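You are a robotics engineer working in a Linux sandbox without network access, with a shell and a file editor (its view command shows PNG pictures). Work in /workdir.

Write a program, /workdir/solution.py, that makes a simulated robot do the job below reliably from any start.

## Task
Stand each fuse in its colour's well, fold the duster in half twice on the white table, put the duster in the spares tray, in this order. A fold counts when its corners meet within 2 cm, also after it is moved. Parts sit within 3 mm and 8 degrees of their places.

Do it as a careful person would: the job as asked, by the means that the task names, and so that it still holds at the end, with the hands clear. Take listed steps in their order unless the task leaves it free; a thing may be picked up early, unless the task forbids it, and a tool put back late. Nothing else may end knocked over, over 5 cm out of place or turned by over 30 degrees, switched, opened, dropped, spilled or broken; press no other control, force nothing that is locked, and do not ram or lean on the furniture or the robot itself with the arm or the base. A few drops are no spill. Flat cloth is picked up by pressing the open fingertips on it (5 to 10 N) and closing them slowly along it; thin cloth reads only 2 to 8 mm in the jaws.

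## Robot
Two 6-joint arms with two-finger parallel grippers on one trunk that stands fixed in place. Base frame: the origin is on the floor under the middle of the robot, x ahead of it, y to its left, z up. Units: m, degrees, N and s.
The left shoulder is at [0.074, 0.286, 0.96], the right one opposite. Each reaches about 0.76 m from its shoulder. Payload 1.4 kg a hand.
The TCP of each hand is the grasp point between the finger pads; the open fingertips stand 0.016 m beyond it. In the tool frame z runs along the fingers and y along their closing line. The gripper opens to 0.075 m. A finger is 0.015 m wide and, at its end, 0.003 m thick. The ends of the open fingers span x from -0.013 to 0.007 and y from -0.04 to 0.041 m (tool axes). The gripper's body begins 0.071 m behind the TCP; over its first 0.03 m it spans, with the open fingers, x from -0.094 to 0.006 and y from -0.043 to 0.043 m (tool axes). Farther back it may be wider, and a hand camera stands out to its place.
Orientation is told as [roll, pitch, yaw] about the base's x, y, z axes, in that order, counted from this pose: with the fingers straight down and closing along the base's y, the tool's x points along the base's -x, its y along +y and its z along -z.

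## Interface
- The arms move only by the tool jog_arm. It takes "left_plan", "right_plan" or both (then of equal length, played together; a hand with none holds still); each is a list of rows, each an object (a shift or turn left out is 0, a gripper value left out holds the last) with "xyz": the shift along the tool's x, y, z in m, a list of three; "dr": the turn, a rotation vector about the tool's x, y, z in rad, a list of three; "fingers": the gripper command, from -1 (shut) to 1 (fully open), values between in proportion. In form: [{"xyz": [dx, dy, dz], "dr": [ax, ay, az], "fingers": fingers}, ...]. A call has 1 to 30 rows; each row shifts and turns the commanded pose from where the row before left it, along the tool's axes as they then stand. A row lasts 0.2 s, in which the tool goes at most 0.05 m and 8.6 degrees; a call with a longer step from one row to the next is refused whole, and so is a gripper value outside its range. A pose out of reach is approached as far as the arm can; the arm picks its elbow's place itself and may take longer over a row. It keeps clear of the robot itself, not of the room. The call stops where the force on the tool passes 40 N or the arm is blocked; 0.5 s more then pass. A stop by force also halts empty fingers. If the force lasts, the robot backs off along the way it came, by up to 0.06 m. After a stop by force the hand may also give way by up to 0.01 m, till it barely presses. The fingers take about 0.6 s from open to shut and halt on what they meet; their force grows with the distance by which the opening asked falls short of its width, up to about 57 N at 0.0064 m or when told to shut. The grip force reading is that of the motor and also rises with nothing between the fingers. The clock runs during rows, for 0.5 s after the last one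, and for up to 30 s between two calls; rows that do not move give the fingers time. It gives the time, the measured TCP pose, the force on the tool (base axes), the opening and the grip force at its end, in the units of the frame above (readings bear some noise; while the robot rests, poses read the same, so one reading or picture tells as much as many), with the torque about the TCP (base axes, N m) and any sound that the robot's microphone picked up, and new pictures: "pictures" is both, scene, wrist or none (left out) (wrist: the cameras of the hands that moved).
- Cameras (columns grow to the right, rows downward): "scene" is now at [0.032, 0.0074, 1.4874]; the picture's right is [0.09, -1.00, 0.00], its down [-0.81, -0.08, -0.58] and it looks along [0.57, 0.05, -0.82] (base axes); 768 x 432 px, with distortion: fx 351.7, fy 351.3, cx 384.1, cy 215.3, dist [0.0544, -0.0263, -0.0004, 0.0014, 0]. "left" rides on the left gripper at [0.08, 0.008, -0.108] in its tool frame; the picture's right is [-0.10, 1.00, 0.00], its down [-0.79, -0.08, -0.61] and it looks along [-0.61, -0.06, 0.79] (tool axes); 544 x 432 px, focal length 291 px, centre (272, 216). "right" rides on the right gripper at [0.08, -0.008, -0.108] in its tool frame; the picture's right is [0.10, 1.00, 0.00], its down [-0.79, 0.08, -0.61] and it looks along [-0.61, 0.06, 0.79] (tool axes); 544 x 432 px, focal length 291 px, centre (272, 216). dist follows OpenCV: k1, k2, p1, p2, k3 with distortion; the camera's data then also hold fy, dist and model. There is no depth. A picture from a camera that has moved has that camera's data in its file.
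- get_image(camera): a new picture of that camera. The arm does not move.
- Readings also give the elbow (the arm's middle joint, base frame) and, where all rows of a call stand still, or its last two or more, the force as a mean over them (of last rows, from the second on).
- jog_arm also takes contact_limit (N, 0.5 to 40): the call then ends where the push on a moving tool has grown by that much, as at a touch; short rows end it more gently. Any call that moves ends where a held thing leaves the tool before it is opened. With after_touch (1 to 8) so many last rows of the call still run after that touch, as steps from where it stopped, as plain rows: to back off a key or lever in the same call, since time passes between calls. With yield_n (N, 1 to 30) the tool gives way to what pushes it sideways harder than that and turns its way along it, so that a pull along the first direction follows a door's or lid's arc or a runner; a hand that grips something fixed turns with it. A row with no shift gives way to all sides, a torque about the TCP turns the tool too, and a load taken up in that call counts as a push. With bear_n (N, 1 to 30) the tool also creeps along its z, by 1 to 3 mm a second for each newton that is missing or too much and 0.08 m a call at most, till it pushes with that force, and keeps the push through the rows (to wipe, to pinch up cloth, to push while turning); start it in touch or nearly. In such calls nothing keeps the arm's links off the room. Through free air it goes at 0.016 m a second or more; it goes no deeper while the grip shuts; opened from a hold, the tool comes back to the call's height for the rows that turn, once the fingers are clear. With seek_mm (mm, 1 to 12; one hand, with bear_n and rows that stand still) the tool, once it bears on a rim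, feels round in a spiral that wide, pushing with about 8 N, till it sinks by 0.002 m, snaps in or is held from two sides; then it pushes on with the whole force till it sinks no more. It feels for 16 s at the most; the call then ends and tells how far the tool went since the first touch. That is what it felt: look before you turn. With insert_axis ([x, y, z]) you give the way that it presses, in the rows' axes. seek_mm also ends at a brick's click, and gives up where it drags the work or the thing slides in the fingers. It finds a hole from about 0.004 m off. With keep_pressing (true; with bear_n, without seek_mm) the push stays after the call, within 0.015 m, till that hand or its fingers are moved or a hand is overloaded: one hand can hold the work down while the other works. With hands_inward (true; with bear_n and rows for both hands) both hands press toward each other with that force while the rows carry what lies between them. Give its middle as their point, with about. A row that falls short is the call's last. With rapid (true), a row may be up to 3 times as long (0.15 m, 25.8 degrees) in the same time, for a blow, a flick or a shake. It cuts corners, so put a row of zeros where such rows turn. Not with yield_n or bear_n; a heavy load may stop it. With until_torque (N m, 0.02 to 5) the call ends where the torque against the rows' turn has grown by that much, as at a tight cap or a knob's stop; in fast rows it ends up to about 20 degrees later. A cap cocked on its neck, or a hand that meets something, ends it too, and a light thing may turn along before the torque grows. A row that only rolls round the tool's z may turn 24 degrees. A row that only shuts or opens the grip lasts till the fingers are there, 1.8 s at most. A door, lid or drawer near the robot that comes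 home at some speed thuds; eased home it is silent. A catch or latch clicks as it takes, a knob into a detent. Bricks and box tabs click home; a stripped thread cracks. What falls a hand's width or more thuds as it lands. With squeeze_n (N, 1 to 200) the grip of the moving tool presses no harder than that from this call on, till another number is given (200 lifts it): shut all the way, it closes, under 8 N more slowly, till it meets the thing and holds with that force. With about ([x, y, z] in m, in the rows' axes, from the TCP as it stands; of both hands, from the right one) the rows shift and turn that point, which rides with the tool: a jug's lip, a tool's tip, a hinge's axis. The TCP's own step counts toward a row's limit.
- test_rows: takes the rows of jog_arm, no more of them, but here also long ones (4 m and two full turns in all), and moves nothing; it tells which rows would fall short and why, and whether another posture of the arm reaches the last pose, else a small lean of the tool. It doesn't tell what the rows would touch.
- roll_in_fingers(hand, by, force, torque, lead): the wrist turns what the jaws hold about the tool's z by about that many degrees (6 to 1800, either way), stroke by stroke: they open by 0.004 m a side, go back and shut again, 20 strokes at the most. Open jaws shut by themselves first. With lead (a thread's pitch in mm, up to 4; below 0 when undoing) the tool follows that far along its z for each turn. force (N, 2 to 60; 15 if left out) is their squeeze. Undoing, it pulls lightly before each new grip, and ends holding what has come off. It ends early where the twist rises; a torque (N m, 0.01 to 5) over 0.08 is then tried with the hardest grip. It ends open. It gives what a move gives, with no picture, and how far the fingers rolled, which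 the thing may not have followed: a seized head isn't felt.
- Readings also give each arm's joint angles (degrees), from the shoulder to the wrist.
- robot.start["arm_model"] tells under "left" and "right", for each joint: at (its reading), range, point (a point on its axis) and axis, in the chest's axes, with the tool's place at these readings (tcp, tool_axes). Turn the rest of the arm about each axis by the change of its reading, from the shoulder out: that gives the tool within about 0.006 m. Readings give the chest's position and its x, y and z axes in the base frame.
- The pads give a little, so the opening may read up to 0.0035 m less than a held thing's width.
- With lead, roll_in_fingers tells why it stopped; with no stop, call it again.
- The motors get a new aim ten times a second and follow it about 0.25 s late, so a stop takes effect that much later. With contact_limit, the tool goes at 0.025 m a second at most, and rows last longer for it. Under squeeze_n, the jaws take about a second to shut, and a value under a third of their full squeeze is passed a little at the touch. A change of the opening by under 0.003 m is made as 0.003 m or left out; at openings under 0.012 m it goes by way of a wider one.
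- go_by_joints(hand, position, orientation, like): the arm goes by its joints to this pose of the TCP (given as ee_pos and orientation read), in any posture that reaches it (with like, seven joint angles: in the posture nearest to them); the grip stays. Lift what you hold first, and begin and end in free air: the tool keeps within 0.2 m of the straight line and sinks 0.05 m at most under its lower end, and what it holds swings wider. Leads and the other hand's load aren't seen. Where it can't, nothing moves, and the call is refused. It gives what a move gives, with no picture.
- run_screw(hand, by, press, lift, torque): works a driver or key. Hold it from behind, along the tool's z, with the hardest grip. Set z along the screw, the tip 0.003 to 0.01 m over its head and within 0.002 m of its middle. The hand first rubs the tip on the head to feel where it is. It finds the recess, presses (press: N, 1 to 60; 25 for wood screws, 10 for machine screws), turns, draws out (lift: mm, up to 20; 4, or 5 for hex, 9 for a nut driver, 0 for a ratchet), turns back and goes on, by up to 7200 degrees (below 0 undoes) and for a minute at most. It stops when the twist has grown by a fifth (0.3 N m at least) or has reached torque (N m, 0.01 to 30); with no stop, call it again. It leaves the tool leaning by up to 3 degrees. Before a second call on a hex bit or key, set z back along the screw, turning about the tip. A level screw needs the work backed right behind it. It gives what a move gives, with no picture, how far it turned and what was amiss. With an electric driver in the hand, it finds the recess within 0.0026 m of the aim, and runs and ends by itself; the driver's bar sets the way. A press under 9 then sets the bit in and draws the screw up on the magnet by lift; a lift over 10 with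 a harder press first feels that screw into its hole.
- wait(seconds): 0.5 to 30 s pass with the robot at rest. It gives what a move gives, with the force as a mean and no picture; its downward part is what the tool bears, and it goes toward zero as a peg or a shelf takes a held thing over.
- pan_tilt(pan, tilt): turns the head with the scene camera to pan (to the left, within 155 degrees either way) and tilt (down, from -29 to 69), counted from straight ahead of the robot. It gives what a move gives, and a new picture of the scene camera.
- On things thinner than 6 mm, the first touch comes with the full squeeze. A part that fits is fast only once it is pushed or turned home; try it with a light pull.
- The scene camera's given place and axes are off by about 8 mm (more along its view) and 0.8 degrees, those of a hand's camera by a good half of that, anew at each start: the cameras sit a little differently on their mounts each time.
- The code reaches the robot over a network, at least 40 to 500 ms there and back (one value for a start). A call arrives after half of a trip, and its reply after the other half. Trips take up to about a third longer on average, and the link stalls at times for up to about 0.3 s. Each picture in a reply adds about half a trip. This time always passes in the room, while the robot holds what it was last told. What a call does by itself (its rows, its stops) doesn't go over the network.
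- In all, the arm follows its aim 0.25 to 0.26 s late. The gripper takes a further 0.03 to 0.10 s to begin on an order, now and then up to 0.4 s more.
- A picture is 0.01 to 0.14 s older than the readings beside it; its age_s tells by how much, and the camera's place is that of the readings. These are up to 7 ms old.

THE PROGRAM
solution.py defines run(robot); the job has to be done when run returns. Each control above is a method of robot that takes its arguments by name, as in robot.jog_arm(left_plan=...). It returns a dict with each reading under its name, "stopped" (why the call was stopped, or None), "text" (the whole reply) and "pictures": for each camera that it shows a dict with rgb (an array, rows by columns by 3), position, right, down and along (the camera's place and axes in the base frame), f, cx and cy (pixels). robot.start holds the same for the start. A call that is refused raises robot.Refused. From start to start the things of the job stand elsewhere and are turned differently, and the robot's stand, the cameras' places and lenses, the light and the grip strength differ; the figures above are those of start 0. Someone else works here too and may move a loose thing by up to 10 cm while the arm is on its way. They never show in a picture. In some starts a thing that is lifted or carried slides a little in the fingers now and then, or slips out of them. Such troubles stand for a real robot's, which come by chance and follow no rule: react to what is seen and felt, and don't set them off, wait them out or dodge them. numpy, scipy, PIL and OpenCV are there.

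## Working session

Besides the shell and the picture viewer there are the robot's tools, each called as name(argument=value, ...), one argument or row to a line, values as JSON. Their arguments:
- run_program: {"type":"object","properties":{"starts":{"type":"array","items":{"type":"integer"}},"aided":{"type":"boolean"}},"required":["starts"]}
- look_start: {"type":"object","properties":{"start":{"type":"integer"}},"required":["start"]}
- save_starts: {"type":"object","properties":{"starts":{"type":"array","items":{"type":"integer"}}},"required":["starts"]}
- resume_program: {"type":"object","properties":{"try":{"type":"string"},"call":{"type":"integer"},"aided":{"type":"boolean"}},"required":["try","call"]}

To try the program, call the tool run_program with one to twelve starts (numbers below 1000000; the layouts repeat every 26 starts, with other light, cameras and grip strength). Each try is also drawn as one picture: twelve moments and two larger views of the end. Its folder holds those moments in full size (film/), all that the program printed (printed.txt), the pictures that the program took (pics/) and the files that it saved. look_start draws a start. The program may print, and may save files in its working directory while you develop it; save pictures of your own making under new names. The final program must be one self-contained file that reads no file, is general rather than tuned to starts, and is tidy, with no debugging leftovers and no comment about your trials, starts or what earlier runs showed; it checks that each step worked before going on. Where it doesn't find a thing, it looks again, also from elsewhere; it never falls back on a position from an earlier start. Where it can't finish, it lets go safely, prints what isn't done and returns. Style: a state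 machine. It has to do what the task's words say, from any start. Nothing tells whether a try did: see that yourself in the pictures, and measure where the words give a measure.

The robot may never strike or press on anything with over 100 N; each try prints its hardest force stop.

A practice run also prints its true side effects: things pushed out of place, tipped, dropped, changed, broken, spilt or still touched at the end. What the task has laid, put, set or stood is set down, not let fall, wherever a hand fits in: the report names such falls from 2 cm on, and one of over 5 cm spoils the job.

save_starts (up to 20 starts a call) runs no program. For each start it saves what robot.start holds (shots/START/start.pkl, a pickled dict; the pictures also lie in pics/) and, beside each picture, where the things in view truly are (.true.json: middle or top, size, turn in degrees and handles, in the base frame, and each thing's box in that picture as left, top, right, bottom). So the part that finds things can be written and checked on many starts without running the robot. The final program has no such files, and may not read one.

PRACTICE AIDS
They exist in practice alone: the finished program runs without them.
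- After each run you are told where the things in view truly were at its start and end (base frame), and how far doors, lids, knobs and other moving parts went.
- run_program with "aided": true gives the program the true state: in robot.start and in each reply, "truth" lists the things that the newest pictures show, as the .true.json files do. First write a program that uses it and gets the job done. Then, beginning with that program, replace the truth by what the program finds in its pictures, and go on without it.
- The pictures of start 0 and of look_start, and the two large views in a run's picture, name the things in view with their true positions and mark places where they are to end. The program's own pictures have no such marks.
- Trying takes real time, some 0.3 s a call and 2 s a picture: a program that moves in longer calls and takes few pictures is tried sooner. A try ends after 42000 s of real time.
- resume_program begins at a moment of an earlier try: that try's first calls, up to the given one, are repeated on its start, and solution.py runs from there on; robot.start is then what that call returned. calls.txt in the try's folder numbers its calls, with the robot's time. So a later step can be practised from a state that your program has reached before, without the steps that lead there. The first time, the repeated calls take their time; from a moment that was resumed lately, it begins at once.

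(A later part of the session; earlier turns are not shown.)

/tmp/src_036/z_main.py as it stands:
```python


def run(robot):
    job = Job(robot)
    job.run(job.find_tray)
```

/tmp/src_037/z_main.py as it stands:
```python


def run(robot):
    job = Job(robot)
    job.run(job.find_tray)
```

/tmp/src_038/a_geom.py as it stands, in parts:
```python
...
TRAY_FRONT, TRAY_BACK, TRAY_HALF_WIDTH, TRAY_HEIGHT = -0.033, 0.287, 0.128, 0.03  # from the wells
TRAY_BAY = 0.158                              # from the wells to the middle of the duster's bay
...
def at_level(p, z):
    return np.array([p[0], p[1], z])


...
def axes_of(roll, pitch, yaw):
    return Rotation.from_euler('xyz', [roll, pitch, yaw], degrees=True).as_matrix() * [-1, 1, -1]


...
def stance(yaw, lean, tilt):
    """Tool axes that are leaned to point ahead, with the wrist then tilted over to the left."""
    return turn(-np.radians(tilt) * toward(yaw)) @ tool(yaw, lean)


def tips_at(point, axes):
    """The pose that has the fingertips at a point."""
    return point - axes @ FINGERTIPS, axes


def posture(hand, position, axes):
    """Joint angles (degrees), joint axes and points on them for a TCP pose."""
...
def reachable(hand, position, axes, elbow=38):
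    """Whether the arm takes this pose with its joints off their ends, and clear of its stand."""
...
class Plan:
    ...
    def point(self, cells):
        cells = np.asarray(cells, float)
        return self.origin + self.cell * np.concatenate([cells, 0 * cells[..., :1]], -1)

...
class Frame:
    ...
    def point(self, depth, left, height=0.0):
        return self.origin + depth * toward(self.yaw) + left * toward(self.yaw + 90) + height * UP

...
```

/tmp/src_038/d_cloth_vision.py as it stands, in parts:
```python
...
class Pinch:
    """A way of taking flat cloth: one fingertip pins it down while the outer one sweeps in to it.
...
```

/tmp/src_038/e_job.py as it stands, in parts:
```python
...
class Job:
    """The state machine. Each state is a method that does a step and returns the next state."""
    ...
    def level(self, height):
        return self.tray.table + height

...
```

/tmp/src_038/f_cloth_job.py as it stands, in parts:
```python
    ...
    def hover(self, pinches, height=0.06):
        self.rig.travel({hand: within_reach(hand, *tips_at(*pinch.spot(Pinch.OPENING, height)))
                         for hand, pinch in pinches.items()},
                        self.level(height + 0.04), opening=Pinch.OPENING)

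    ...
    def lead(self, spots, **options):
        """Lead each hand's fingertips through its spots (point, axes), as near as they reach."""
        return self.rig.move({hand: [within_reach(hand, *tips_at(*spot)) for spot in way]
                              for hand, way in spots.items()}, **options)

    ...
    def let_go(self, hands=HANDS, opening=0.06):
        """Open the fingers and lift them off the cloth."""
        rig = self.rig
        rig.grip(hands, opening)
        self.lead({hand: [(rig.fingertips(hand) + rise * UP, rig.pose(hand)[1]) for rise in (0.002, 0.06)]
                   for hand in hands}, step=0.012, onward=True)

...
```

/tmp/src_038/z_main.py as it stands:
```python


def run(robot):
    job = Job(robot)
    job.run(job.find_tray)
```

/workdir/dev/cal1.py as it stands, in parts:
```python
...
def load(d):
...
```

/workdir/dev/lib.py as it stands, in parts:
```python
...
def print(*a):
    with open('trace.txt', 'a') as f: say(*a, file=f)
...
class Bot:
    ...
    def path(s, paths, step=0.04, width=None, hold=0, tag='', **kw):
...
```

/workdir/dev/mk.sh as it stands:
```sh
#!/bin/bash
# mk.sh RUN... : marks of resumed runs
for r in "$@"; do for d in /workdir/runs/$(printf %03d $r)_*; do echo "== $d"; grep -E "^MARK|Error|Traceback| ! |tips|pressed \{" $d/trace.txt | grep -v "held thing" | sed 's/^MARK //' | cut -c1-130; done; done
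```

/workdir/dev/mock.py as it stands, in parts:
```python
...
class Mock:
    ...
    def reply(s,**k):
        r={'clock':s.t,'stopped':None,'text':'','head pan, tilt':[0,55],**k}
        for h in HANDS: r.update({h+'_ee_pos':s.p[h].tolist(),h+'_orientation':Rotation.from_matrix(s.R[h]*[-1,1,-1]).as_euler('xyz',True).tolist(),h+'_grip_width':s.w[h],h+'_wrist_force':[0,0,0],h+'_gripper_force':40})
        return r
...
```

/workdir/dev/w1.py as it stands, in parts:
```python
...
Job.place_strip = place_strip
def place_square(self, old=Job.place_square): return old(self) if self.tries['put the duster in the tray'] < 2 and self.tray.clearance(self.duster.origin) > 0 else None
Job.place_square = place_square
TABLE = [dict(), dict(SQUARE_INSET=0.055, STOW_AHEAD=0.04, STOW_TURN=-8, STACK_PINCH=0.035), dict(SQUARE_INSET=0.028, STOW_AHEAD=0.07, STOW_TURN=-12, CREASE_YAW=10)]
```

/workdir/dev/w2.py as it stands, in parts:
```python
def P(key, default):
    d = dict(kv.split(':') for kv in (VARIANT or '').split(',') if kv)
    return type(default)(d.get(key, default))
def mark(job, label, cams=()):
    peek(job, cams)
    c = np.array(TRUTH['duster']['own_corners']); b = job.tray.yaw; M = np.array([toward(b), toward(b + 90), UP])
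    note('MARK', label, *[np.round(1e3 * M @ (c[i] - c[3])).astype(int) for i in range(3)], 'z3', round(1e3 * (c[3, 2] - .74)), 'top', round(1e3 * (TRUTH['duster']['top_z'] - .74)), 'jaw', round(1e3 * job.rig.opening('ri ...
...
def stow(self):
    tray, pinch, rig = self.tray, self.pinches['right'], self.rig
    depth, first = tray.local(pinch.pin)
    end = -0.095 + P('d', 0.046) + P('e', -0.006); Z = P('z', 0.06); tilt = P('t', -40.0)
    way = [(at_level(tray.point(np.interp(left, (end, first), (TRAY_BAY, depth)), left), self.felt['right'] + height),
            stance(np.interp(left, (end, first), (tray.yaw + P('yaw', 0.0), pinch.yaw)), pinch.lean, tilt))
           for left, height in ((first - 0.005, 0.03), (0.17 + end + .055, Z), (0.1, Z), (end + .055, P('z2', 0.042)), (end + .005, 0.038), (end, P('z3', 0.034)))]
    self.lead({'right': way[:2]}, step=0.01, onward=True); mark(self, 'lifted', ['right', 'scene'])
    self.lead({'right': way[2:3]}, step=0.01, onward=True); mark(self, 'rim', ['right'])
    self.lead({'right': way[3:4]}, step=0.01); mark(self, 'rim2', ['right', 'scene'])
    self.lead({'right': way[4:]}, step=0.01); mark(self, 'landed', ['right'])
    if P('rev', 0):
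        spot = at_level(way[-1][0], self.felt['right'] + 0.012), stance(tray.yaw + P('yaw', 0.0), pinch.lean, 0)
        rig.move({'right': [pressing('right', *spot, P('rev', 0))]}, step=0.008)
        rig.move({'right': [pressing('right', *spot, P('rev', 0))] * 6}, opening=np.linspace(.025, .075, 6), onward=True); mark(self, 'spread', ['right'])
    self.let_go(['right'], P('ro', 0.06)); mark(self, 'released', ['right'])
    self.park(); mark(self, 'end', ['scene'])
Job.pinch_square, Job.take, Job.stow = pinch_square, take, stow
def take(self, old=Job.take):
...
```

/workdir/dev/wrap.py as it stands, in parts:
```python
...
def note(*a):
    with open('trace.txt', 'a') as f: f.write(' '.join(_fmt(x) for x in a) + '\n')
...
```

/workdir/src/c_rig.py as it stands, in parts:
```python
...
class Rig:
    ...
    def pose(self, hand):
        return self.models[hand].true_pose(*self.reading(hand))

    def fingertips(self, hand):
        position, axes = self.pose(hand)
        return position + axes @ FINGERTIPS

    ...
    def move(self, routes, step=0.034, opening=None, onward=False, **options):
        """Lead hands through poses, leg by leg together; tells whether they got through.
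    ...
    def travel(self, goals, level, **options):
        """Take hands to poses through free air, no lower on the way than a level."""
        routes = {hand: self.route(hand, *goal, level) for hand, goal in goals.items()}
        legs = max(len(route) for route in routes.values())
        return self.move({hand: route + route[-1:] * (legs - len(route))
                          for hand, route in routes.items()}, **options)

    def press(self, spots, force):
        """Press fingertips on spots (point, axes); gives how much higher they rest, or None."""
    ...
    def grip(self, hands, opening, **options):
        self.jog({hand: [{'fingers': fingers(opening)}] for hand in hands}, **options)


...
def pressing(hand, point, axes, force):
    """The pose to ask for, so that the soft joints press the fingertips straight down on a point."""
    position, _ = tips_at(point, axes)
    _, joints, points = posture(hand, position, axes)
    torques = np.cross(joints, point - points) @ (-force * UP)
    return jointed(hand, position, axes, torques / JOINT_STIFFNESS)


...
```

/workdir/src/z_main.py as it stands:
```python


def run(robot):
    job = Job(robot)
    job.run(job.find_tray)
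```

View /tmp/a.png

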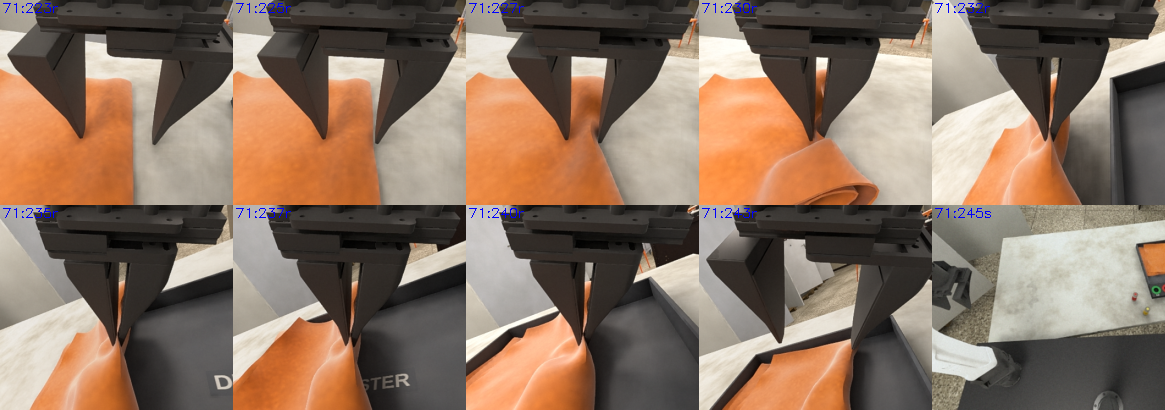

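```bash
cd /workdir
python - <<'EOF'
s=open('/workdir/dev/w2.py').read()
s=s.replace("""    self.lead({'right': way[:2]}, step=0.01, onward=True)""","""    if P('hang', 0):
        R = 0.19 - P('d', 0.046); D = TRAY_BAY + P('dx', 0.0)
        def at(left, height, tilt, share=1):
            return (at_level(tray.point(depth + share * (D - depth), left), self.felt['right'] + height), stance(pinch.yaw + share * (tray.yaw + P('yaw', 0.0) - pinch.yaw), pinch.lean, tilt))
        self.lead({'right': [at(first, 0.04, tilt, 0), at(first + 0.02, 0.11, tilt / 2, 0), at(first, Z, 0, 0.5)]}, step=0.012, onward=True); mark(self, 'lifted', ['right', 'scene'])
        self.lead({'right': [at(0.085, Z, 0)]}, step=0.01, onward=True); mark(self, 'rim', ['right'])
        self.lead({'right': [at(0.04, R + 0.005, tilt / 2), at(end + 0.3 * R, 0.7 * R, tilt)]}, step=0.01); mark(self, 'rim2', ['right', 'scene'])
        self.lead({'right': [at(end + 0.08 * R, 0.38 * R, tilt), at(end, P('z3', 0.03), tilt)]}, step=0.01); mark(self, 'landed', ['right'])
        return self.release
    self.lead({'right': way[:2]}, step=0.01, onward=True)""")
s=s.replace("""    if P('rev', 0):
        spot = at_level(way[-1][0],""","""    return self.release
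def release(self):
    tray, pinch, rig = self.tray, self.pinches['right'], self.rig
    if P('rev', 0):
        spot = at_level(rig.fingertips('right'),""")
s=s.replace("Job.pinch_square, Job.take,","Job.release = release\nJob.pinch_square, Job.take,")
open('/workdir/dev/w2.py','w').write(s)
EOF
python dev/build.py extra=w2 resume=037_start71:pinch_square start=place_square v=k:f,o:0.06,d:0.05,F:8,L:1.2,t:-30,hang:1,z:0.18
```

```text
resume runs/037_start71 call 158 pinch_square
1770 lines
```

resume_program(
  try="runs/037_start71",
  call=159,
  aided=true,
)

```text
start 71: the program ran to its end; ended at 393 s after 43 calls; force stops 0; side effects: none; picture: runs/044_start71/film.png
truly, at the start (base frame, m): green spare fuse middle [0.291, -0.306, 0.769], turned -87.0 degrees; red spare fuse middle [0.353, -0.138, 0.769], turned -96.0 degrees; blue spare fuse middle [0.422, -0.507, 0.769], turned -84.0 degrees; yellow spare fuse middle [0.283, -0.181, 0.769], turned -100.0 degrees; white spare fuse middle [0.318, -0.396, 0.769], turned -75.0 degrees; duster middle [0.466, 0.178, 0.762], its own corners [[0.407, 0.265, 0.741], [0.388, 0.136, 0.768], [0.448, 0.077, 0.741], [0.573, 0.297, 0.741]], 29% lying open; white table top [0.525, -0.028, 0.74], turned -83.0 degrees; spares tray top [0.558, -0.326, 0.744], turned -83.0 degrees; spares tray middle [0.527, -0.33, 0.755], turned -83.0 degrees
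truly, at the end (base frame, m): green spare fuse middle [0.291, -0.306, 0.769], turned -87.0 degrees; red spare fuse middle [0.353, -0.138, 0.769], turned -96.0 degrees; blue spare fuse middle [0.422, -0.507, 0.769], turned -84.0 degrees; yellow spare fuse middle [0.283, -0.181, 0.769], turned -100.0 degrees; white spare fuse middle [0.318, -0.396, 0.769], turned -75.0 degrees; duster middle [0.559, -0.305, 0.754], its own corners [[0.455, -0.24, 0.746], [0.458, -0.234, 0.746], [0.477, -0.259, 0.751], [0.46, -0.249, 0.745]], 23% lying open; white table top [0.525, -0.028, 0.74], turned -83.0 degrees; spares tray top [0.558, -0.326, 0.744], turned -83.0 degrees; spares tray middle [0.527, -0.33, 0.755], turned -83.0 degrees
Not done: stand the fuses in their wells; fold the duster twice; put the duster in the tray
```

```bash
cd /workdir && python dev/build.py extra=w2 resume=037_start71:pinch_square start=place_square v=k:f,o:0.06,d:0.05,F:8,L:1.2,t:-30,hang:1,z:0.19,x:0.055,dx:-0.03
```

```text
resume runs/037_start71 call 158 pinch_square
1770 lines
```

resume_program(
  try="runs/037_start71",
  call=159,
  aided=true,
)

```text
start 71: the program ran to its end; ended at 386 s after 40 calls; force stops 0; side effects: none; picture: runs/045_start71/film.png
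truly, at the start (base frame, m): green spare fuse middle [0.291, -0.306, 0.769], turned -87.0 degrees; red spare fuse middle [0.353, -0.138, 0.769], turned -96.0 degrees; blue spare fuse middle [0.422, -0.507, 0.769], turned -84.0 degrees; yellow spare fuse middle [0.283, -0.181, 0.769], turned -100.0 degrees; white spare fuse middle [0.318, -0.396, 0.769], turned -75.0 degrees; duster middle [0.466, 0.178, 0.762], its own corners [[0.407, 0.265, 0.741], [0.388, 0.136, 0.768], [0.448, 0.077, 0.741], [0.573, 0.297, 0.741]], 29% lying open; white table top [0.525, -0.028, 0.74], turned -83.0 degrees; spares tray top [0.558, -0.326, 0.744], turned -83.0 degrees; spares tray middle [0.527, -0.33, 0.755], turned -83.0 degrees
truly, at the end (base frame, m): green spare fuse middle [0.291, -0.306, 0.769], turned -87.0 degrees; red spare fuse middle [0.353, -0.138, 0.769], turned -96.0 degrees; blue spare fuse middle [0.422, -0.507, 0.769], turned -84.0 degrees; yellow spare fuse middle [0.283, -0.181, 0.769], turned -100.0 degrees; white spare fuse middle [0.318, -0.396, 0.769], turned -75.0 degrees; duster middle [0.557, -0.306, 0.754], its own corners [[0.458, -0.241, 0.747], [0.461, -0.239, 0.748], [0.45, -0.281, 0.745], [0.46, -0.244, 0.745]], 24% lying open; white table top [0.525, -0.028, 0.74], turned -83.0 degrees; spares tray top [0.558, -0.326, 0.744], turned -83.0 degrees; spares tray middle [0.527, -0.33, 0.755], turned -83.0 degrees
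Not done: stand the fuses in their wells; fold the duster twice; put the duster in the tray
```

```bash
cd /workdir && dev/mk.sh 44 45 | grep -v -E "pressed \{|tips" ; cat > dev/two.sh <<'EOF'
#!/bin/bash
# two.sh START regex offs RUN... : one row per run
s=$1; pat=$2; offs=$3; shift 3; n=$(echo $offs | tr ',' '\n' | wc -l)
for r in "$@"; do python /workdir/dev/at.py $r "$pat" $offs $n ${SC:-0.55} ${CROP:-60,60,484,432} $s >/dev/null && cp /tmp/a.png /tmp/row$r.png; done
python - "$@" <<'PY'
import cv2,numpy as np,sys
ims=[cv2.imread(f'/tmp/row{r}.png') for r in sys.argv[1:]]; ims=[i for i in ims if i is not None]; w=max(i.shape[1] for i in ims)
cv2.imwrite('/tmp/a.png',np.vstack([np.pad(i,((0,0),(0,w-i.shape[1]),(0,0))) for i in ims]))
PY
EOF
chmod +x dev/two.sh; dev/two.sh 71 'MARK before' 4,5,8,10,11 44 45
```

```text
== /workdir/runs/044_start71
before [0 5 1] [4 7 3] [9 -1 6] z3 1 top 18 jaw 51.7
pressed [0 5 1] [4 7 3] [9 -1 6] z3 1 top 18 jaw 59.7
closing [0 5 1] [4 7 3] [10 -2 6] z3 1 top 18 jaw 42.6
closing [0 5 1] [4 7 3] [10 -2 7] z3 1 top 21 jaw 24.7
closing [0 5 1] [4 7 3] [1 -38 9] z3 1 top 56 jaw 2.7
lifted [-12 18 2] [-6 23 1] [-8 38 40] z3 1 top 196 jaw 2.7
rim [-7 5 -2] [-3 10 -5] [23 -7 18] z3 31 top 201 jaw 2.7
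rim2 [-4 10 2] [0 15 2] [16 -15 6] z3 5 top 116 jaw 2.7
landed [-4 10 1] [0 15 1] [19 -14 6] z3 5 top 49 jaw 2.7
released [-4 10 1] [0 15 1] [16 -12 6] z3 5 top 53 jaw 60
end [-4 10 1] [0 15 1] [16 -12 6] z3 5 top 53 jaw 60
== /workdir/runs/045_start71
before [0 5 1] [4 7 3] [10 -2 6] z3 1 top 18 jaw 51.7
pressed [0 5 1] [4 7 3] [10 -2 6] z3 1 top 17 jaw 59.7
closing [0 5 1] [4 7 3] [9 -1 6] z3 1 top 17 jaw 42.6
closing [0 5 1] [4 7 3] [10 0 6] z3 1 top 30 jaw 25.1
closing [0 5 1] [4 7 3] [3 -10 8] z3 1 top 36 jaw 6.1
lifted [-3 5 0] [3 11 2] [-22 9 38] z3 14 top 208 jaw 3
rim [0 3 -1] [5 5 -1] [-4 -28 23] z3 32 top 209 jaw 3
rim2 [-3 -1 2] [0 2 3] [-9 -41 0] z3 5 top 114 jaw 3
landed [-2 3 2] [2 5 3] [-14 -36 0] z3 5 top 48 jaw 3
released [-2 3 2] [2 5 3] [-14 -36 0] z3 5 top 51 jaw 60.4
end [-2 3 2] [2 5 3] [-14 -36 0] z3 5 top 51 jaw 60.4
```

View /tmp/a.png

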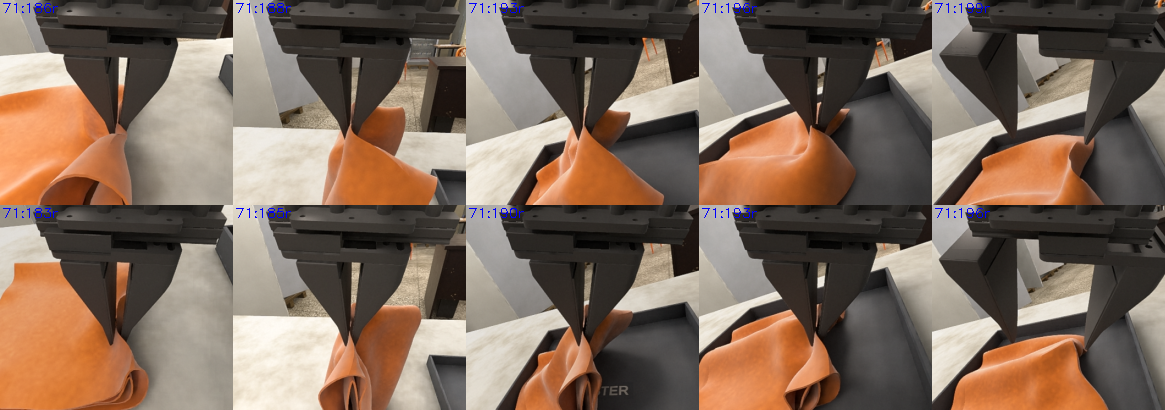

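```bash
cd /workdir && cat >> dev/w2.py <<'EOF'
def take(self, old=Job.take):
    if P('k', 'f') != 's': return old(self)
    rig, sq = self.rig, self.square; T, O = P('T', 62.0), P('o', 0.045)
    def spot(left, opening, rise=0.0, lean=0):
        axes = stance(sq.yaw, lean, -T)
        return sq.point(P('x', 0.092), left, rise) + axes[:, 1] * (opening + 0.0046) / 2, axes
    lean = next(l for l in range(0, 61, 4) if all(reachable('right', *tips_at(*spot(a, O, r, l)), elbow=30) for a in (-0.02, 0.04) for r in (0, 0.05)))
    note('MARK lean', lean)
    if P('hold', 0):
        h = Pinch('left', sq.point(0.092, P('hold', 0) / 1e3), sq.yaw - 90, 0, 1, 30)
        self.hover({'left': h}); rig.press({'left': h.spot(Pinch.OPENING)}, 4)
    rig.travel({'right': tips_at(*spot(-0.015, O, 0.05, lean))}, self.level(0.09), opening=O)
    r = rig.press({'right': spot(-0.015, O, 0, lean)}, 1)['right']; mark(self, 'pressed', ['right'])
    for left in (0.015, P('a', 0.04)):
        rig.move({'right': [pressing('right', *spot(left, O, r, lean), 1)]}, step=0.006, onward=True)
        note('   tips', np.round(1e3 * (rig.fingertips('right') - spot(left, O, r, lean)[0])), rig.reply['right_wrist_force']); mark(self, 'slid', ['right'])
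    rig.move({'right': [tips_at(*spot(left, w, r + 0.003, lean)) for w in (0.03, 0.02, 0.012)]}, opening=[0.028, 0.014, 0], onward=True)
    rig.grip(['right'], 0); mark(self, 'closed', ['right'])
    pinch = Pinch('right', at_level(rig.fingertips('right'), self.felt['right']), sq.yaw, 0); pinch.lean = lean
    self.pinches = {'right': pinch}
    return self.stow
Job.take = take
EOF
python dev/build.py extra=w2 resume=037_start71:pinch_square start=place_square v=k:f,o:0.055,d:0.042,F:8,L:0.3,t:-30,hang:1,z:0.185
```

```text
resume runs/037_start71 call 158 pinch_square
1792 lines
```

resume_program(
  try="runs/037_start71",
  call=159,
  aided=true,
)

```text
start 71: the program ran to its end; ended at 388 s after 41 calls; force stops 0; side effects: none; picture: runs/046_start71/film.png
truly, at the start (base frame, m): green spare fuse middle [0.291, -0.306, 0.769], turned -87.0 degrees; red spare fuse middle [0.353, -0.138, 0.769], turned -96.0 degrees; blue spare fuse middle [0.422, -0.507, 0.769], turned -84.0 degrees; yellow spare fuse middle [0.283, -0.181, 0.769], turned -100.0 degrees; white spare fuse middle [0.318, -0.396, 0.769], turned -75.0 degrees; duster middle [0.466, 0.178, 0.762], its own corners [[0.407, 0.265, 0.741], [0.388, 0.136, 0.768], [0.448, 0.077, 0.741], [0.573, 0.297, 0.741]], 29% lying open; white table top [0.525, -0.028, 0.74], turned -83.0 degrees; spares tray top [0.558, -0.326, 0.744], turned -83.0 degrees; spares tray middle [0.527, -0.33, 0.755], turned -83.0 degrees
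truly, at the end (base frame, m): green spare fuse middle [0.291, -0.306, 0.769], turned -87.0 degrees; red spare fuse middle [0.353, -0.138, 0.769], turned -96.0 degrees; blue spare fuse middle [0.422, -0.507, 0.769], turned -84.0 degrees; yellow spare fuse middle [0.283, -0.181, 0.769], turned -100.0 degrees; white spare fuse middle [0.318, -0.396, 0.769], turned -75.0 degrees; duster middle [0.505, -0.015, 0.744], its own corners [[0.384, 0.017, 0.742], [0.387, 0.02, 0.744], [0.395, 0.016, 0.747], [0.386, 0.013, 0.741]], 27% lying open; white table top [0.525, -0.028, 0.74], turned -83.0 degrees; spares tray top [0.558, -0.326, 0.744], turned -83.0 degrees; spares tray middle [0.527, -0.33, 0.755], turned -83.0 degrees
Not done: stand the fuses in their wells; fold the duster twice; put the duster in the tray
```

```bash
cd /workdir && python dev/build.py extra=w2 resume=037_start71:pinch_square v=k:s,d:0.025,t:-40,hang:1,z:0.2
```

```text
resume runs/037_start71 call 158 pinch_square
1792 lines
```

resume_program(
  try="runs/037_start71",
  call=159,
  aided=true,
)

```text
start 71: the program ran to its end; ended at 370 s after 30 calls; force stops 0; side effects: none; picture: runs/047_start71/film.png
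truly, at the start (base frame, m): green spare fuse middle [0.291, -0.306, 0.769], turned -87.0 degrees; red spare fuse middle [0.353, -0.138, 0.769], turned -96.0 degrees; blue spare fuse middle [0.422, -0.507, 0.769], turned -84.0 degrees; yellow spare fuse middle [0.283, -0.181, 0.769], turned -100.0 degrees; white spare fuse middle [0.318, -0.396, 0.769], turned -75.0 degrees; duster middle [0.466, 0.178, 0.762], its own corners [[0.407, 0.265, 0.741], [0.388, 0.136, 0.768], [0.448, 0.077, 0.741], [0.573, 0.297, 0.741]], 29% lying open; white table top [0.525, -0.028, 0.74], turned -83.0 degrees; spares tray top [0.558, -0.326, 0.744], turned -83.0 degrees; spares tray middle [0.527, -0.33, 0.755], turned -83.0 degrees
truly, at the end (base frame, m): green spare fuse middle [0.291, -0.306, 0.769], turned -87.0 degrees; red spare fuse middle [0.353, -0.138, 0.769], turned -96.0 degrees; blue spare fuse middle [0.422, -0.507, 0.769], turned -84.0 degrees; yellow spare fuse middle [0.283, -0.181, 0.769], turned -100.0 degrees; white spare fuse middle [0.318, -0.396, 0.769], turned -75.0 degrees; duster middle [0.597, -0.346, 0.758], its own corners [[0.518, -0.256, 0.745], [0.523, -0.252, 0.745], [0.518, -0.256, 0.749], [0.521, -0.275, 0.745]], 21% lying open; white table top [0.525, -0.028, 0.74], turned -83.0 degrees; spares tray top [0.558, -0.326, 0.744], turned -83.0 degrees; spares tray middle [0.527, -0.33, 0.755], turned -83.0 degrees
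Not done: stand the fuses in their wells; fold the duster twice; put the duster in the tray
```

```bash
cd /workdir && dev/mk.sh 46 47 | grep -v -E "pressed \{" ; dev/two.sh 71 'MARK before' 3,4,5,10,11 46 47
```

```text
== /workdir/runs/046_start71
before [-2 4 1] [2 7 3] [9 1 6] z3 1 top 17 jaw 51.7
pressed [-2 4 1] [2 7 3] [9 1 6] z3 1 top 17 jaw 54.3
   tips [-6 -4 0] (-2.3, -2.9, 10.3) (0.19, 0.08, 0.04)
closing [-1 5 1] [2 8 3] [10 2 6] z3 1 top 17 jaw 39.5
   tips [-5 -5 0] (-0.5, -1.6, 11.2) (0.1, 0.04, 0.03)
closing [-2 4 1] [2 7 3] [9 1 6] z3 1 top 17 jaw 25.5
   tips [-0 -10 1] (-3.5, -2.4, 10) (-0.03, -0.03, -0.01)
closing [-2 4 1] [2 7 3] [9 2 6] z3 1 top 34 jaw 0
lifted [-2 4 1] [2 7 3] [9 2 6] z3 1 top 21 jaw 0
rim [-2 4 1] [2 7 3] [9 2 6] z3 1 top 21 jaw 0
rim2 [-2 4 1] [2 7 3] [9 2 6] z3 1 top 21 jaw 0
landed [-2 4 1] [2 7 3] [9 2 6] z3 1 top 21 jaw 0
released [-2 4 1] [2 7 3] [9 2 6] z3 1 top 21 jaw 59.7
end [-2 4 1] [2 7 3] [9 2 6] z3 1 top 21 jaw 59.7
== /workdir/runs/047_start71
before [1 5 1] [4 7 3] [10 -1 6] z3 1 top 18 jaw 51.7
lean 0
pressed [1 5 1] [4 7 3] [10 -1 6] z3 1 top 18 jaw 44.5
   tips [9 -5 -1] (-1.5, -1.8, 1.3)
slid [1 5 1] [4 7 3] [10 -1 6] z3 1 top 18 jaw 44.5
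   tips [9 -5 -0] (-0.6, -1.4, 1.6)
slid [0 5 1] [4 8 3] [10 -1 6] z3 1 top 24 jaw 44.5
closed [1 5 1] [5 6 3] [10 -1 6] z3 1 top 26 jaw 5.7
lifted [-4 6 -2] [3 12 1] [0 16 9] z3 7 top 240 jaw 4.2
rim [-7 57 9] [-3 59 9] [-7 56 13] z3 17 top 235 jaw 4.2
rim2 [-2 19 0] [4 24 0] [-1 20 4] z3 5 top 166 jaw 4.2
landed [-1 18 0] [5 22 0] [0 19 3] z3 5 top 95 jaw 4.2
released [-1 19 0] [5 23 0] [-1 19 4] z3 5 top 54 jaw 59.7
end [-1 19 0] [5 23 0] [-1 19 4] z3 5 top 54 jaw 59.7
```

View /tmp/a.png

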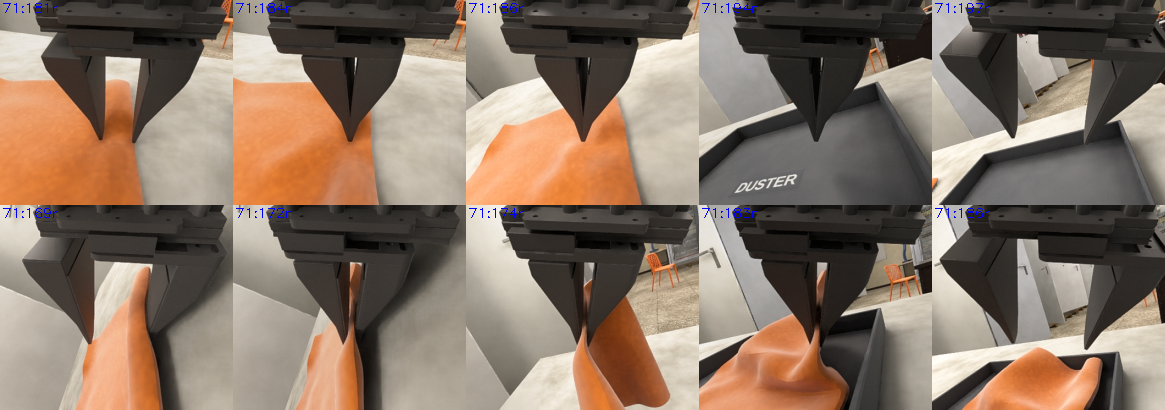

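```bash
cd /workdir && python - <<'EOF'
s=open('/workdir/dev/w2.py').read()
s=s.replace("""    self.let_go(['right'], P('ro', 0.06)); mark""","""    if P('k', 'f') == 's':
        rig.grip(['right'], 0.03); p, a = rig.pose('right'); rig.move({'right': [(p - 0.02 * a[:, 2], a), (p - 0.06 * a[:, 2], a)]}, step=0.008, onward=True)
    self.let_go(['right'], P('ro', 0.06)); mark""")
s=s.replace("""    if P('hang', 0):
""","""    if P('k', 'f') == 's':
        lean = next(l for l in range(0, 61, 4) if all(reachable('right', *tips_at(p, stance(tray.yaw, l, tilt)), elbow=30) for p, _ in way)); note('MARK lean2', lean)
        way = [(p, stance(tray.yaw, max(lean, pinch.lean), tilt)) for p, _ in way]
    if P('hang', 0):
""")
s+='''
def place_square(self, old=Job.place_square):
    global TRAY_HALF_WIDTH
    TRAY_HALF_WIDTH += 0.11 * (P('k', 'f') == 's')
    nxt = old(self); TRAY_HALF_WIDTH = 0.128
    return nxt
Job.place_square = place_square
'''
s=s.replace("for l in range(0, 61, 4) if all(reachable('right', *tips_at(*spot","for l in range(P('l', 0), 61, 4) if all(reachable('right', *tips_at(*spot")
open('/workdir/dev/w2.py','w').write(s)
EOF
python dev/build.py extra=w2 resume=037_start71:pinch_square start=place_square v=k:s,d:0.025,t:-52,z:0.05,z3:0.03,l:20
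```

```text
resume runs/037_start71 call 158 pinch_square
1804 lines
```

resume_program(
  try="runs/037_start71",
  call=159,
  aided=true,
)

```text
start 71: the program ran to its end; ended at 388 s after 42 calls; force stops 0; side effects: none; picture: runs/048_start71/film.png
truly, at the start (base frame, m): green spare fuse middle [0.291, -0.306, 0.769], turned -87.0 degrees; red spare fuse middle [0.353, -0.138, 0.769], turned -96.0 degrees; blue spare fuse middle [0.422, -0.507, 0.769], turned -84.0 degrees; yellow spare fuse middle [0.283, -0.181, 0.769], turned -100.0 degrees; white spare fuse middle [0.318, -0.396, 0.769], turned -75.0 degrees; duster middle [0.466, 0.178, 0.762], its own corners [[0.407, 0.265, 0.741], [0.388, 0.136, 0.768], [0.448, 0.077, 0.741], [0.573, 0.297, 0.741]], 29% lying open; white table top [0.525, -0.028, 0.74], turned -83.0 degrees; spares tray top [0.558, -0.326, 0.744], turned -83.0 degrees; spares tray middle [0.527, -0.33, 0.755], turned -83.0 degrees
truly, at the end (base frame, m): green spare fuse middle [0.291, -0.306, 0.769], turned -87.0 degrees; red spare fuse middle [0.353, -0.138, 0.769], turned -96.0 degrees; blue spare fuse middle [0.422, -0.507, 0.769], turned -84.0 degrees; yellow spare fuse middle [0.283, -0.181, 0.769], turned -100.0 degrees; white spare fuse middle [0.318, -0.396, 0.769], turned -75.0 degrees; duster middle [0.573, -0.335, 0.748], its own corners [[0.487, -0.244, 0.746], [0.493, -0.242, 0.748], [0.496, -0.247, 0.75], [0.485, -0.246, 0.745]], 26% lying open; white table top [0.525, -0.028, 0.74], turned -83.0 degrees; spares tray top [0.558, -0.326, 0.744], turned -83.0 degrees; spares tray middle [0.527, -0.33, 0.755], turned -83.0 degrees
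Not done: stand the fuses in their wells; fold the duster twice; put the duster in the tray
```

```bash
cd /workdir && python dev/build.py extra=w2 resume=037_start71:pinch_square start=place_square v=k:s,d:0.025,t:-52,z:0.085,z2:0.06,z3:0.03,l:20,x:0.08
```

```text
resume runs/037_start71 call 158 pinch_square
1804 lines
```

resume_program(
  try="runs/037_start71",
  call=159,
  aided=true,
)

```text
start 71: the program ran to its end; ended at 388 s after 42 calls; force stops 0; side effects: none; picture: runs/049_start71/film.png
truly, at the start (base frame, m): green spare fuse middle [0.291, -0.306, 0.769], turned -87.0 degrees; red spare fuse middle [0.353, -0.138, 0.769], turned -96.0 degrees; blue spare fuse middle [0.422, -0.507, 0.769], turned -84.0 degrees; yellow spare fuse middle [0.283, -0.181, 0.769], turned -100.0 degrees; white spare fuse middle [0.318, -0.396, 0.769], turned -75.0 degrees; duster middle [0.466, 0.178, 0.762], its own corners [[0.407, 0.265, 0.741], [0.388, 0.136, 0.768], [0.448, 0.077, 0.741], [0.573, 0.297, 0.741]], 29% lying open; white table top [0.525, -0.028, 0.74], turned -83.0 degrees; spares tray top [0.558, -0.326, 0.744], turned -83.0 degrees; spares tray middle [0.527, -0.33, 0.755], turned -83.0 degrees
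truly, at the end (base frame, m): green spare fuse middle [0.291, -0.306, 0.769], turned -87.0 degrees; red spare fuse middle [0.353, -0.138, 0.769], turned -96.0 degrees; blue spare fuse middle [0.422, -0.507, 0.769], turned -84.0 degrees; yellow spare fuse middle [0.283, -0.181, 0.769], turned -100.0 degrees; white spare fuse middle [0.318, -0.396, 0.769], turned -75.0 degrees; duster middle [0.584, -0.336, 0.748], its own corners [[0.493, -0.249, 0.746], [0.498, -0.247, 0.748], [0.501, -0.253, 0.75], [0.492, -0.252, 0.745]], 26% lying open; white table top [0.525, -0.028, 0.74], turned -83.0 degrees; spares tray top [0.558, -0.326, 0.744], turned -83.0 degrees; spares tray middle [0.527, -0.33, 0.755], turned -83.0 degrees
Not done: stand the fuses in their wells; fold the duster twice; put the duster in the tray
```

```bash
cd /workdir && dev/mk.sh 48 49 | grep -v -E "pressed \{" ; dev/two.sh 71 'MARK before' 4,7,8,10,11 48 49
```

```text
== /workdir/runs/048_start71
before [0 5 1] [4 7 3] [9 -1 6] z3 1 top 18 jaw 51.7
lean 20
pressed [0 5 1] [4 7 3] [9 -1 6] z3 1 top 18 jaw 44.5
   tips [7 -7 0] (-1.1, -2.2, 2.4)
slid [0 5 1] [4 7 3] [9 -1 6] z3 1 top 18 jaw 44.5
   tips [7 -3 0] (-1.4, -1.5, 0.6)
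slid [1 5 1] [4 7 3] [10 -2 6] z3 1 top 26 jaw 44.5
closed [0 5 1] [4 7 3] [9 -1 6] z3 1 top 29 jaw 5.7
lean2 36
lifted [1 5 1] [5 5 3] [9 -3 6] z3 1 top 74 jaw 5.7
rim [1 5 1] [6 5 3] [9 -3 6] z3 1 top 77 jaw 5.7
rim2 [1 0 4] [8 2 9] [12 -1 8] z3 32 top 65 jaw 5.7
landed [2 2 1] [8 3 3] [12 -2 5] z3 5 top 50 jaw 5.7
  #196 ! the right forearm leant on something, up to 4 N
  #197 ! the right forearm leant on something, up to 14 N
released [2 2 1] [8 3 3] [11 -2 5] z3 5 top 23 jaw 59.7
end [2 2 1] [8 3 3] [11 -2 5] z3 5 top 23 jaw 59.7
== /workdir/runs/049_start71
before [0 5 1] [4 7 3] [9 -1 6] z3 1 top 18 jaw 51.7
lean 20
pressed [0 5 1] [4 7 3] [9 -1 6] z3 1 top 18 jaw 44.5
   tips [4 -2 -0] (-3, -2.6, 2.3)
slid [0 5 1] [4 7 3] [9 -1 6] z3 1 top 18 jaw 44.5
   tips [6 -4 -0] (-2, -1.7, 1.4)
slid [0 5 1] [4 7 3] [9 -1 6] z3 1 top 25 jaw 44.5
closed [1 5 1] [5 6 3] [10 -1 6] z3 1 top 34 jaw 5.7
lean2 36
lifted [2 5 1] [7 5 3] [10 -3 6] z3 1 top 109 jaw 5.7
rim [2 5 1] [7 5 3] [10 -2 5] z3 1 top 115 jaw 5.7
rim2 [2 0 10] [8 0 15] [11 -4 12] z3 13 top 87 jaw 5.7
landed [2 3 1] [7 3 3] [10 -3 5] z3 5 top 55 jaw 5.7
  #195 ! the right forearm leant on something, up to 11 N
  #196 ! the right forearm leant on something, up to 6 N
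  #197 ! the right forearm leant on something, up to 6 N
released [1 3 1] [7 4 3] [9 -2 5] z3 5 top 25 jaw 59.7
end [1 3 1] [7 4 3] [9 -2 5] z3 5 top 25 jaw 59.7
```

View /tmp/a.png

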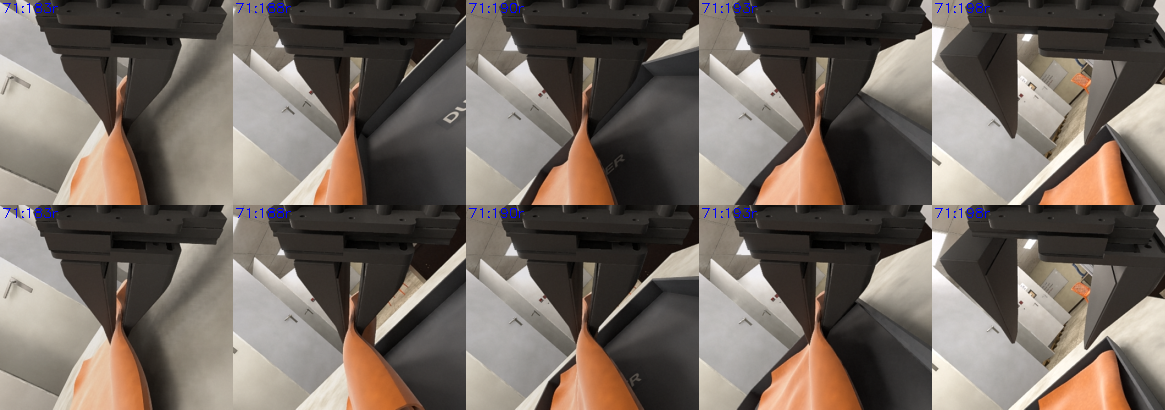

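```bash
cd /workdir
cat dev/balls.py; grep -h -E "leant|forearm" runs/0*/trace.txt | sed 's/.*! //' | cut -c1-60 | sort | uniq -c | sort -rn | head; grep -l -E "leant" runs/0*/trace.txt
python - <<'EOF'
import pickle,numpy as np,sys
sys.path.insert(0,'/workdir'); from solution import *
for d,ns in (('048_start71',(192,195,196,197)),('049_start71',(192,194,195,196,197))):
    L=pickle.load(open(f'/workdir/runs/{d}/log.pkl','rb'))
    for n in ns:
        r=L[n][2]
        if 'right_ee_pos' not in r: continue
        p,a=np.array(r['right_ee_pos']),axes_of(*r['right_orientation']); q,_,P=posture('right',p,a)
        print(n,p.round(3),'elbow',P[2].round(3),'knuckle',P[3].round(3),'wrist',P[4].round(3),q.round(), 'leant' in r['text'])
EOF
python - <<'EOF'
import cv2,numpy as np
ims=[cv2.resize(cv2.imread(f'/workdir/shots/{s}/pics/000_scene.png'),None,fx=.4,fy=.4,interpolation=cv2.INTER_AREA) for s in range(24)]
for s,i in enumerate(ims): cv2.putText(i,str(s),(2,14),0,.5,(0,0,255),2)
cv2.imwrite('/tmp/a.png',np.vstack([np.hstack(ims[i:i+4]) for i in range(0,24,4)]))
EOF
```

```text
HAND_BALLS = np.array([[x, y, -0.09, 0.022] for x in (-0.075, -0.045, -0.012) for y in (-0.03, 0, 0.03)]
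                      + [[-0.044, 0, -0.13, 0.035], [-0.044, 0, -0.17, 0.035], [0.085, 0, -0.115, 0.028],
                         [0.03, 0, -0.13, 0.015], [0, 0, 0, 0.012], [-0.015, 0, -0.04, 0.022]])
def balls(hand, position, axes):
    _, _, points = posture(hand, position, axes)
    arm = np.linspace(points[3], points[2], 5)
    return np.vstack([np.c_[position + HAND_BALLS[:, :3] @ axes.T, HAND_BALLS[:, 3]], np.c_[arm, np.full(5, 0.04)]])
def clearance(left, right):
    a, b = balls('left', *left), balls('right', *right)
    return (np.linalg.norm(a[:, None, :3] - b[:, :3], axis=2) - a[:, 3:] - b[:, 3]).min()
      2 the right forearm leant on something, up to 6 N hardest pres
      2 the right forearm leant on something, up to 6 N
      1 the right forearm leant on something, up to 5 N
      1 the right forearm leant on something, up to 47 N hardest pre
      1 the right forearm leant on something, up to 4 N
      1 the right forearm leant on something, up to 31 N stops so fa
      1 the right forearm leant on something, up to 29 N stops so fa
      1 the right forearm leant on something, up to 27 N stops so fa
      1 the right forearm leant on something, up to 18 N stops so fa
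      1 the right forearm leant on something, up to 15 N stops so fa
runs/031_start34/trace.txt
runs/035_start70/trace.txt
runs/048_start71/trace.txt
runs/049_start71/trace.txt
192 [ 0.568 -0.412  0.781] elbow [ 0.304 -0.432  1.019] knuckle [ 0.517 -0.546  0.946] wrist [ 0.527 -0.552  0.873] [-28.  77.  44.  50.  60.  -6.] False
195 [ 0.54  -0.44   0.817] elbow [ 0.295 -0.452  1.009] knuckle [ 0.505 -0.587  0.976] wrist [ 0.502 -0.585  0.903] [-33.  79.  32.  72.  63. -18.] False
196 [ 0.54  -0.441  0.817] elbow [ 0.295 -0.452  1.009] knuckle [ 0.505 -0.588  0.976] wrist [ 0.502 -0.586  0.903] [-33.  79.  32.  72.  63. -18.] True
197 [ 0.539 -0.438  0.868] elbow [ 0.286 -0.446  1.048] knuckle [ 0.497 -0.582  1.026] wrist [ 0.497 -0.582  0.953] [-33.  71.  38.  72.  64. -18.] True
192 [ 0.57  -0.412  0.785] elbow [ 0.304 -0.431  1.023] knuckle [ 0.517 -0.545  0.951] wrist [ 0.528 -0.551  0.879] [-28.  76.  44.  50.  60.  -6.] False
194 [ 0.571 -0.412  0.788] elbow [ 0.303 -0.431  1.023] knuckle [ 0.516 -0.546  0.951] wrist [ 0.528 -0.552  0.879] [-28.  76.  44.  50.  61.  -5.] False
195 [ 0.542 -0.442  0.821] elbow [ 0.293 -0.45   1.019] knuckle [ 0.503 -0.586  0.983] wrist [ 0.502 -0.585  0.909] [-33.  77.  35.  69.  62. -17.] True
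196 [ 0.543 -0.442  0.82 ] elbow [ 0.293 -0.45   1.018] knuckle [ 0.503 -0.585  0.982] wrist [ 0.503 -0.585  0.908] [-33.  77.  35.  69.  62. -17.] True
197 [ 0.542 -0.441  0.873] elbow [ 0.282 -0.444  1.059] knuckle [ 0.493 -0.58   1.034] wrist [ 0.496 -0.582  0.961] [-33.  68.  41.  68.  63. -17.] True
```

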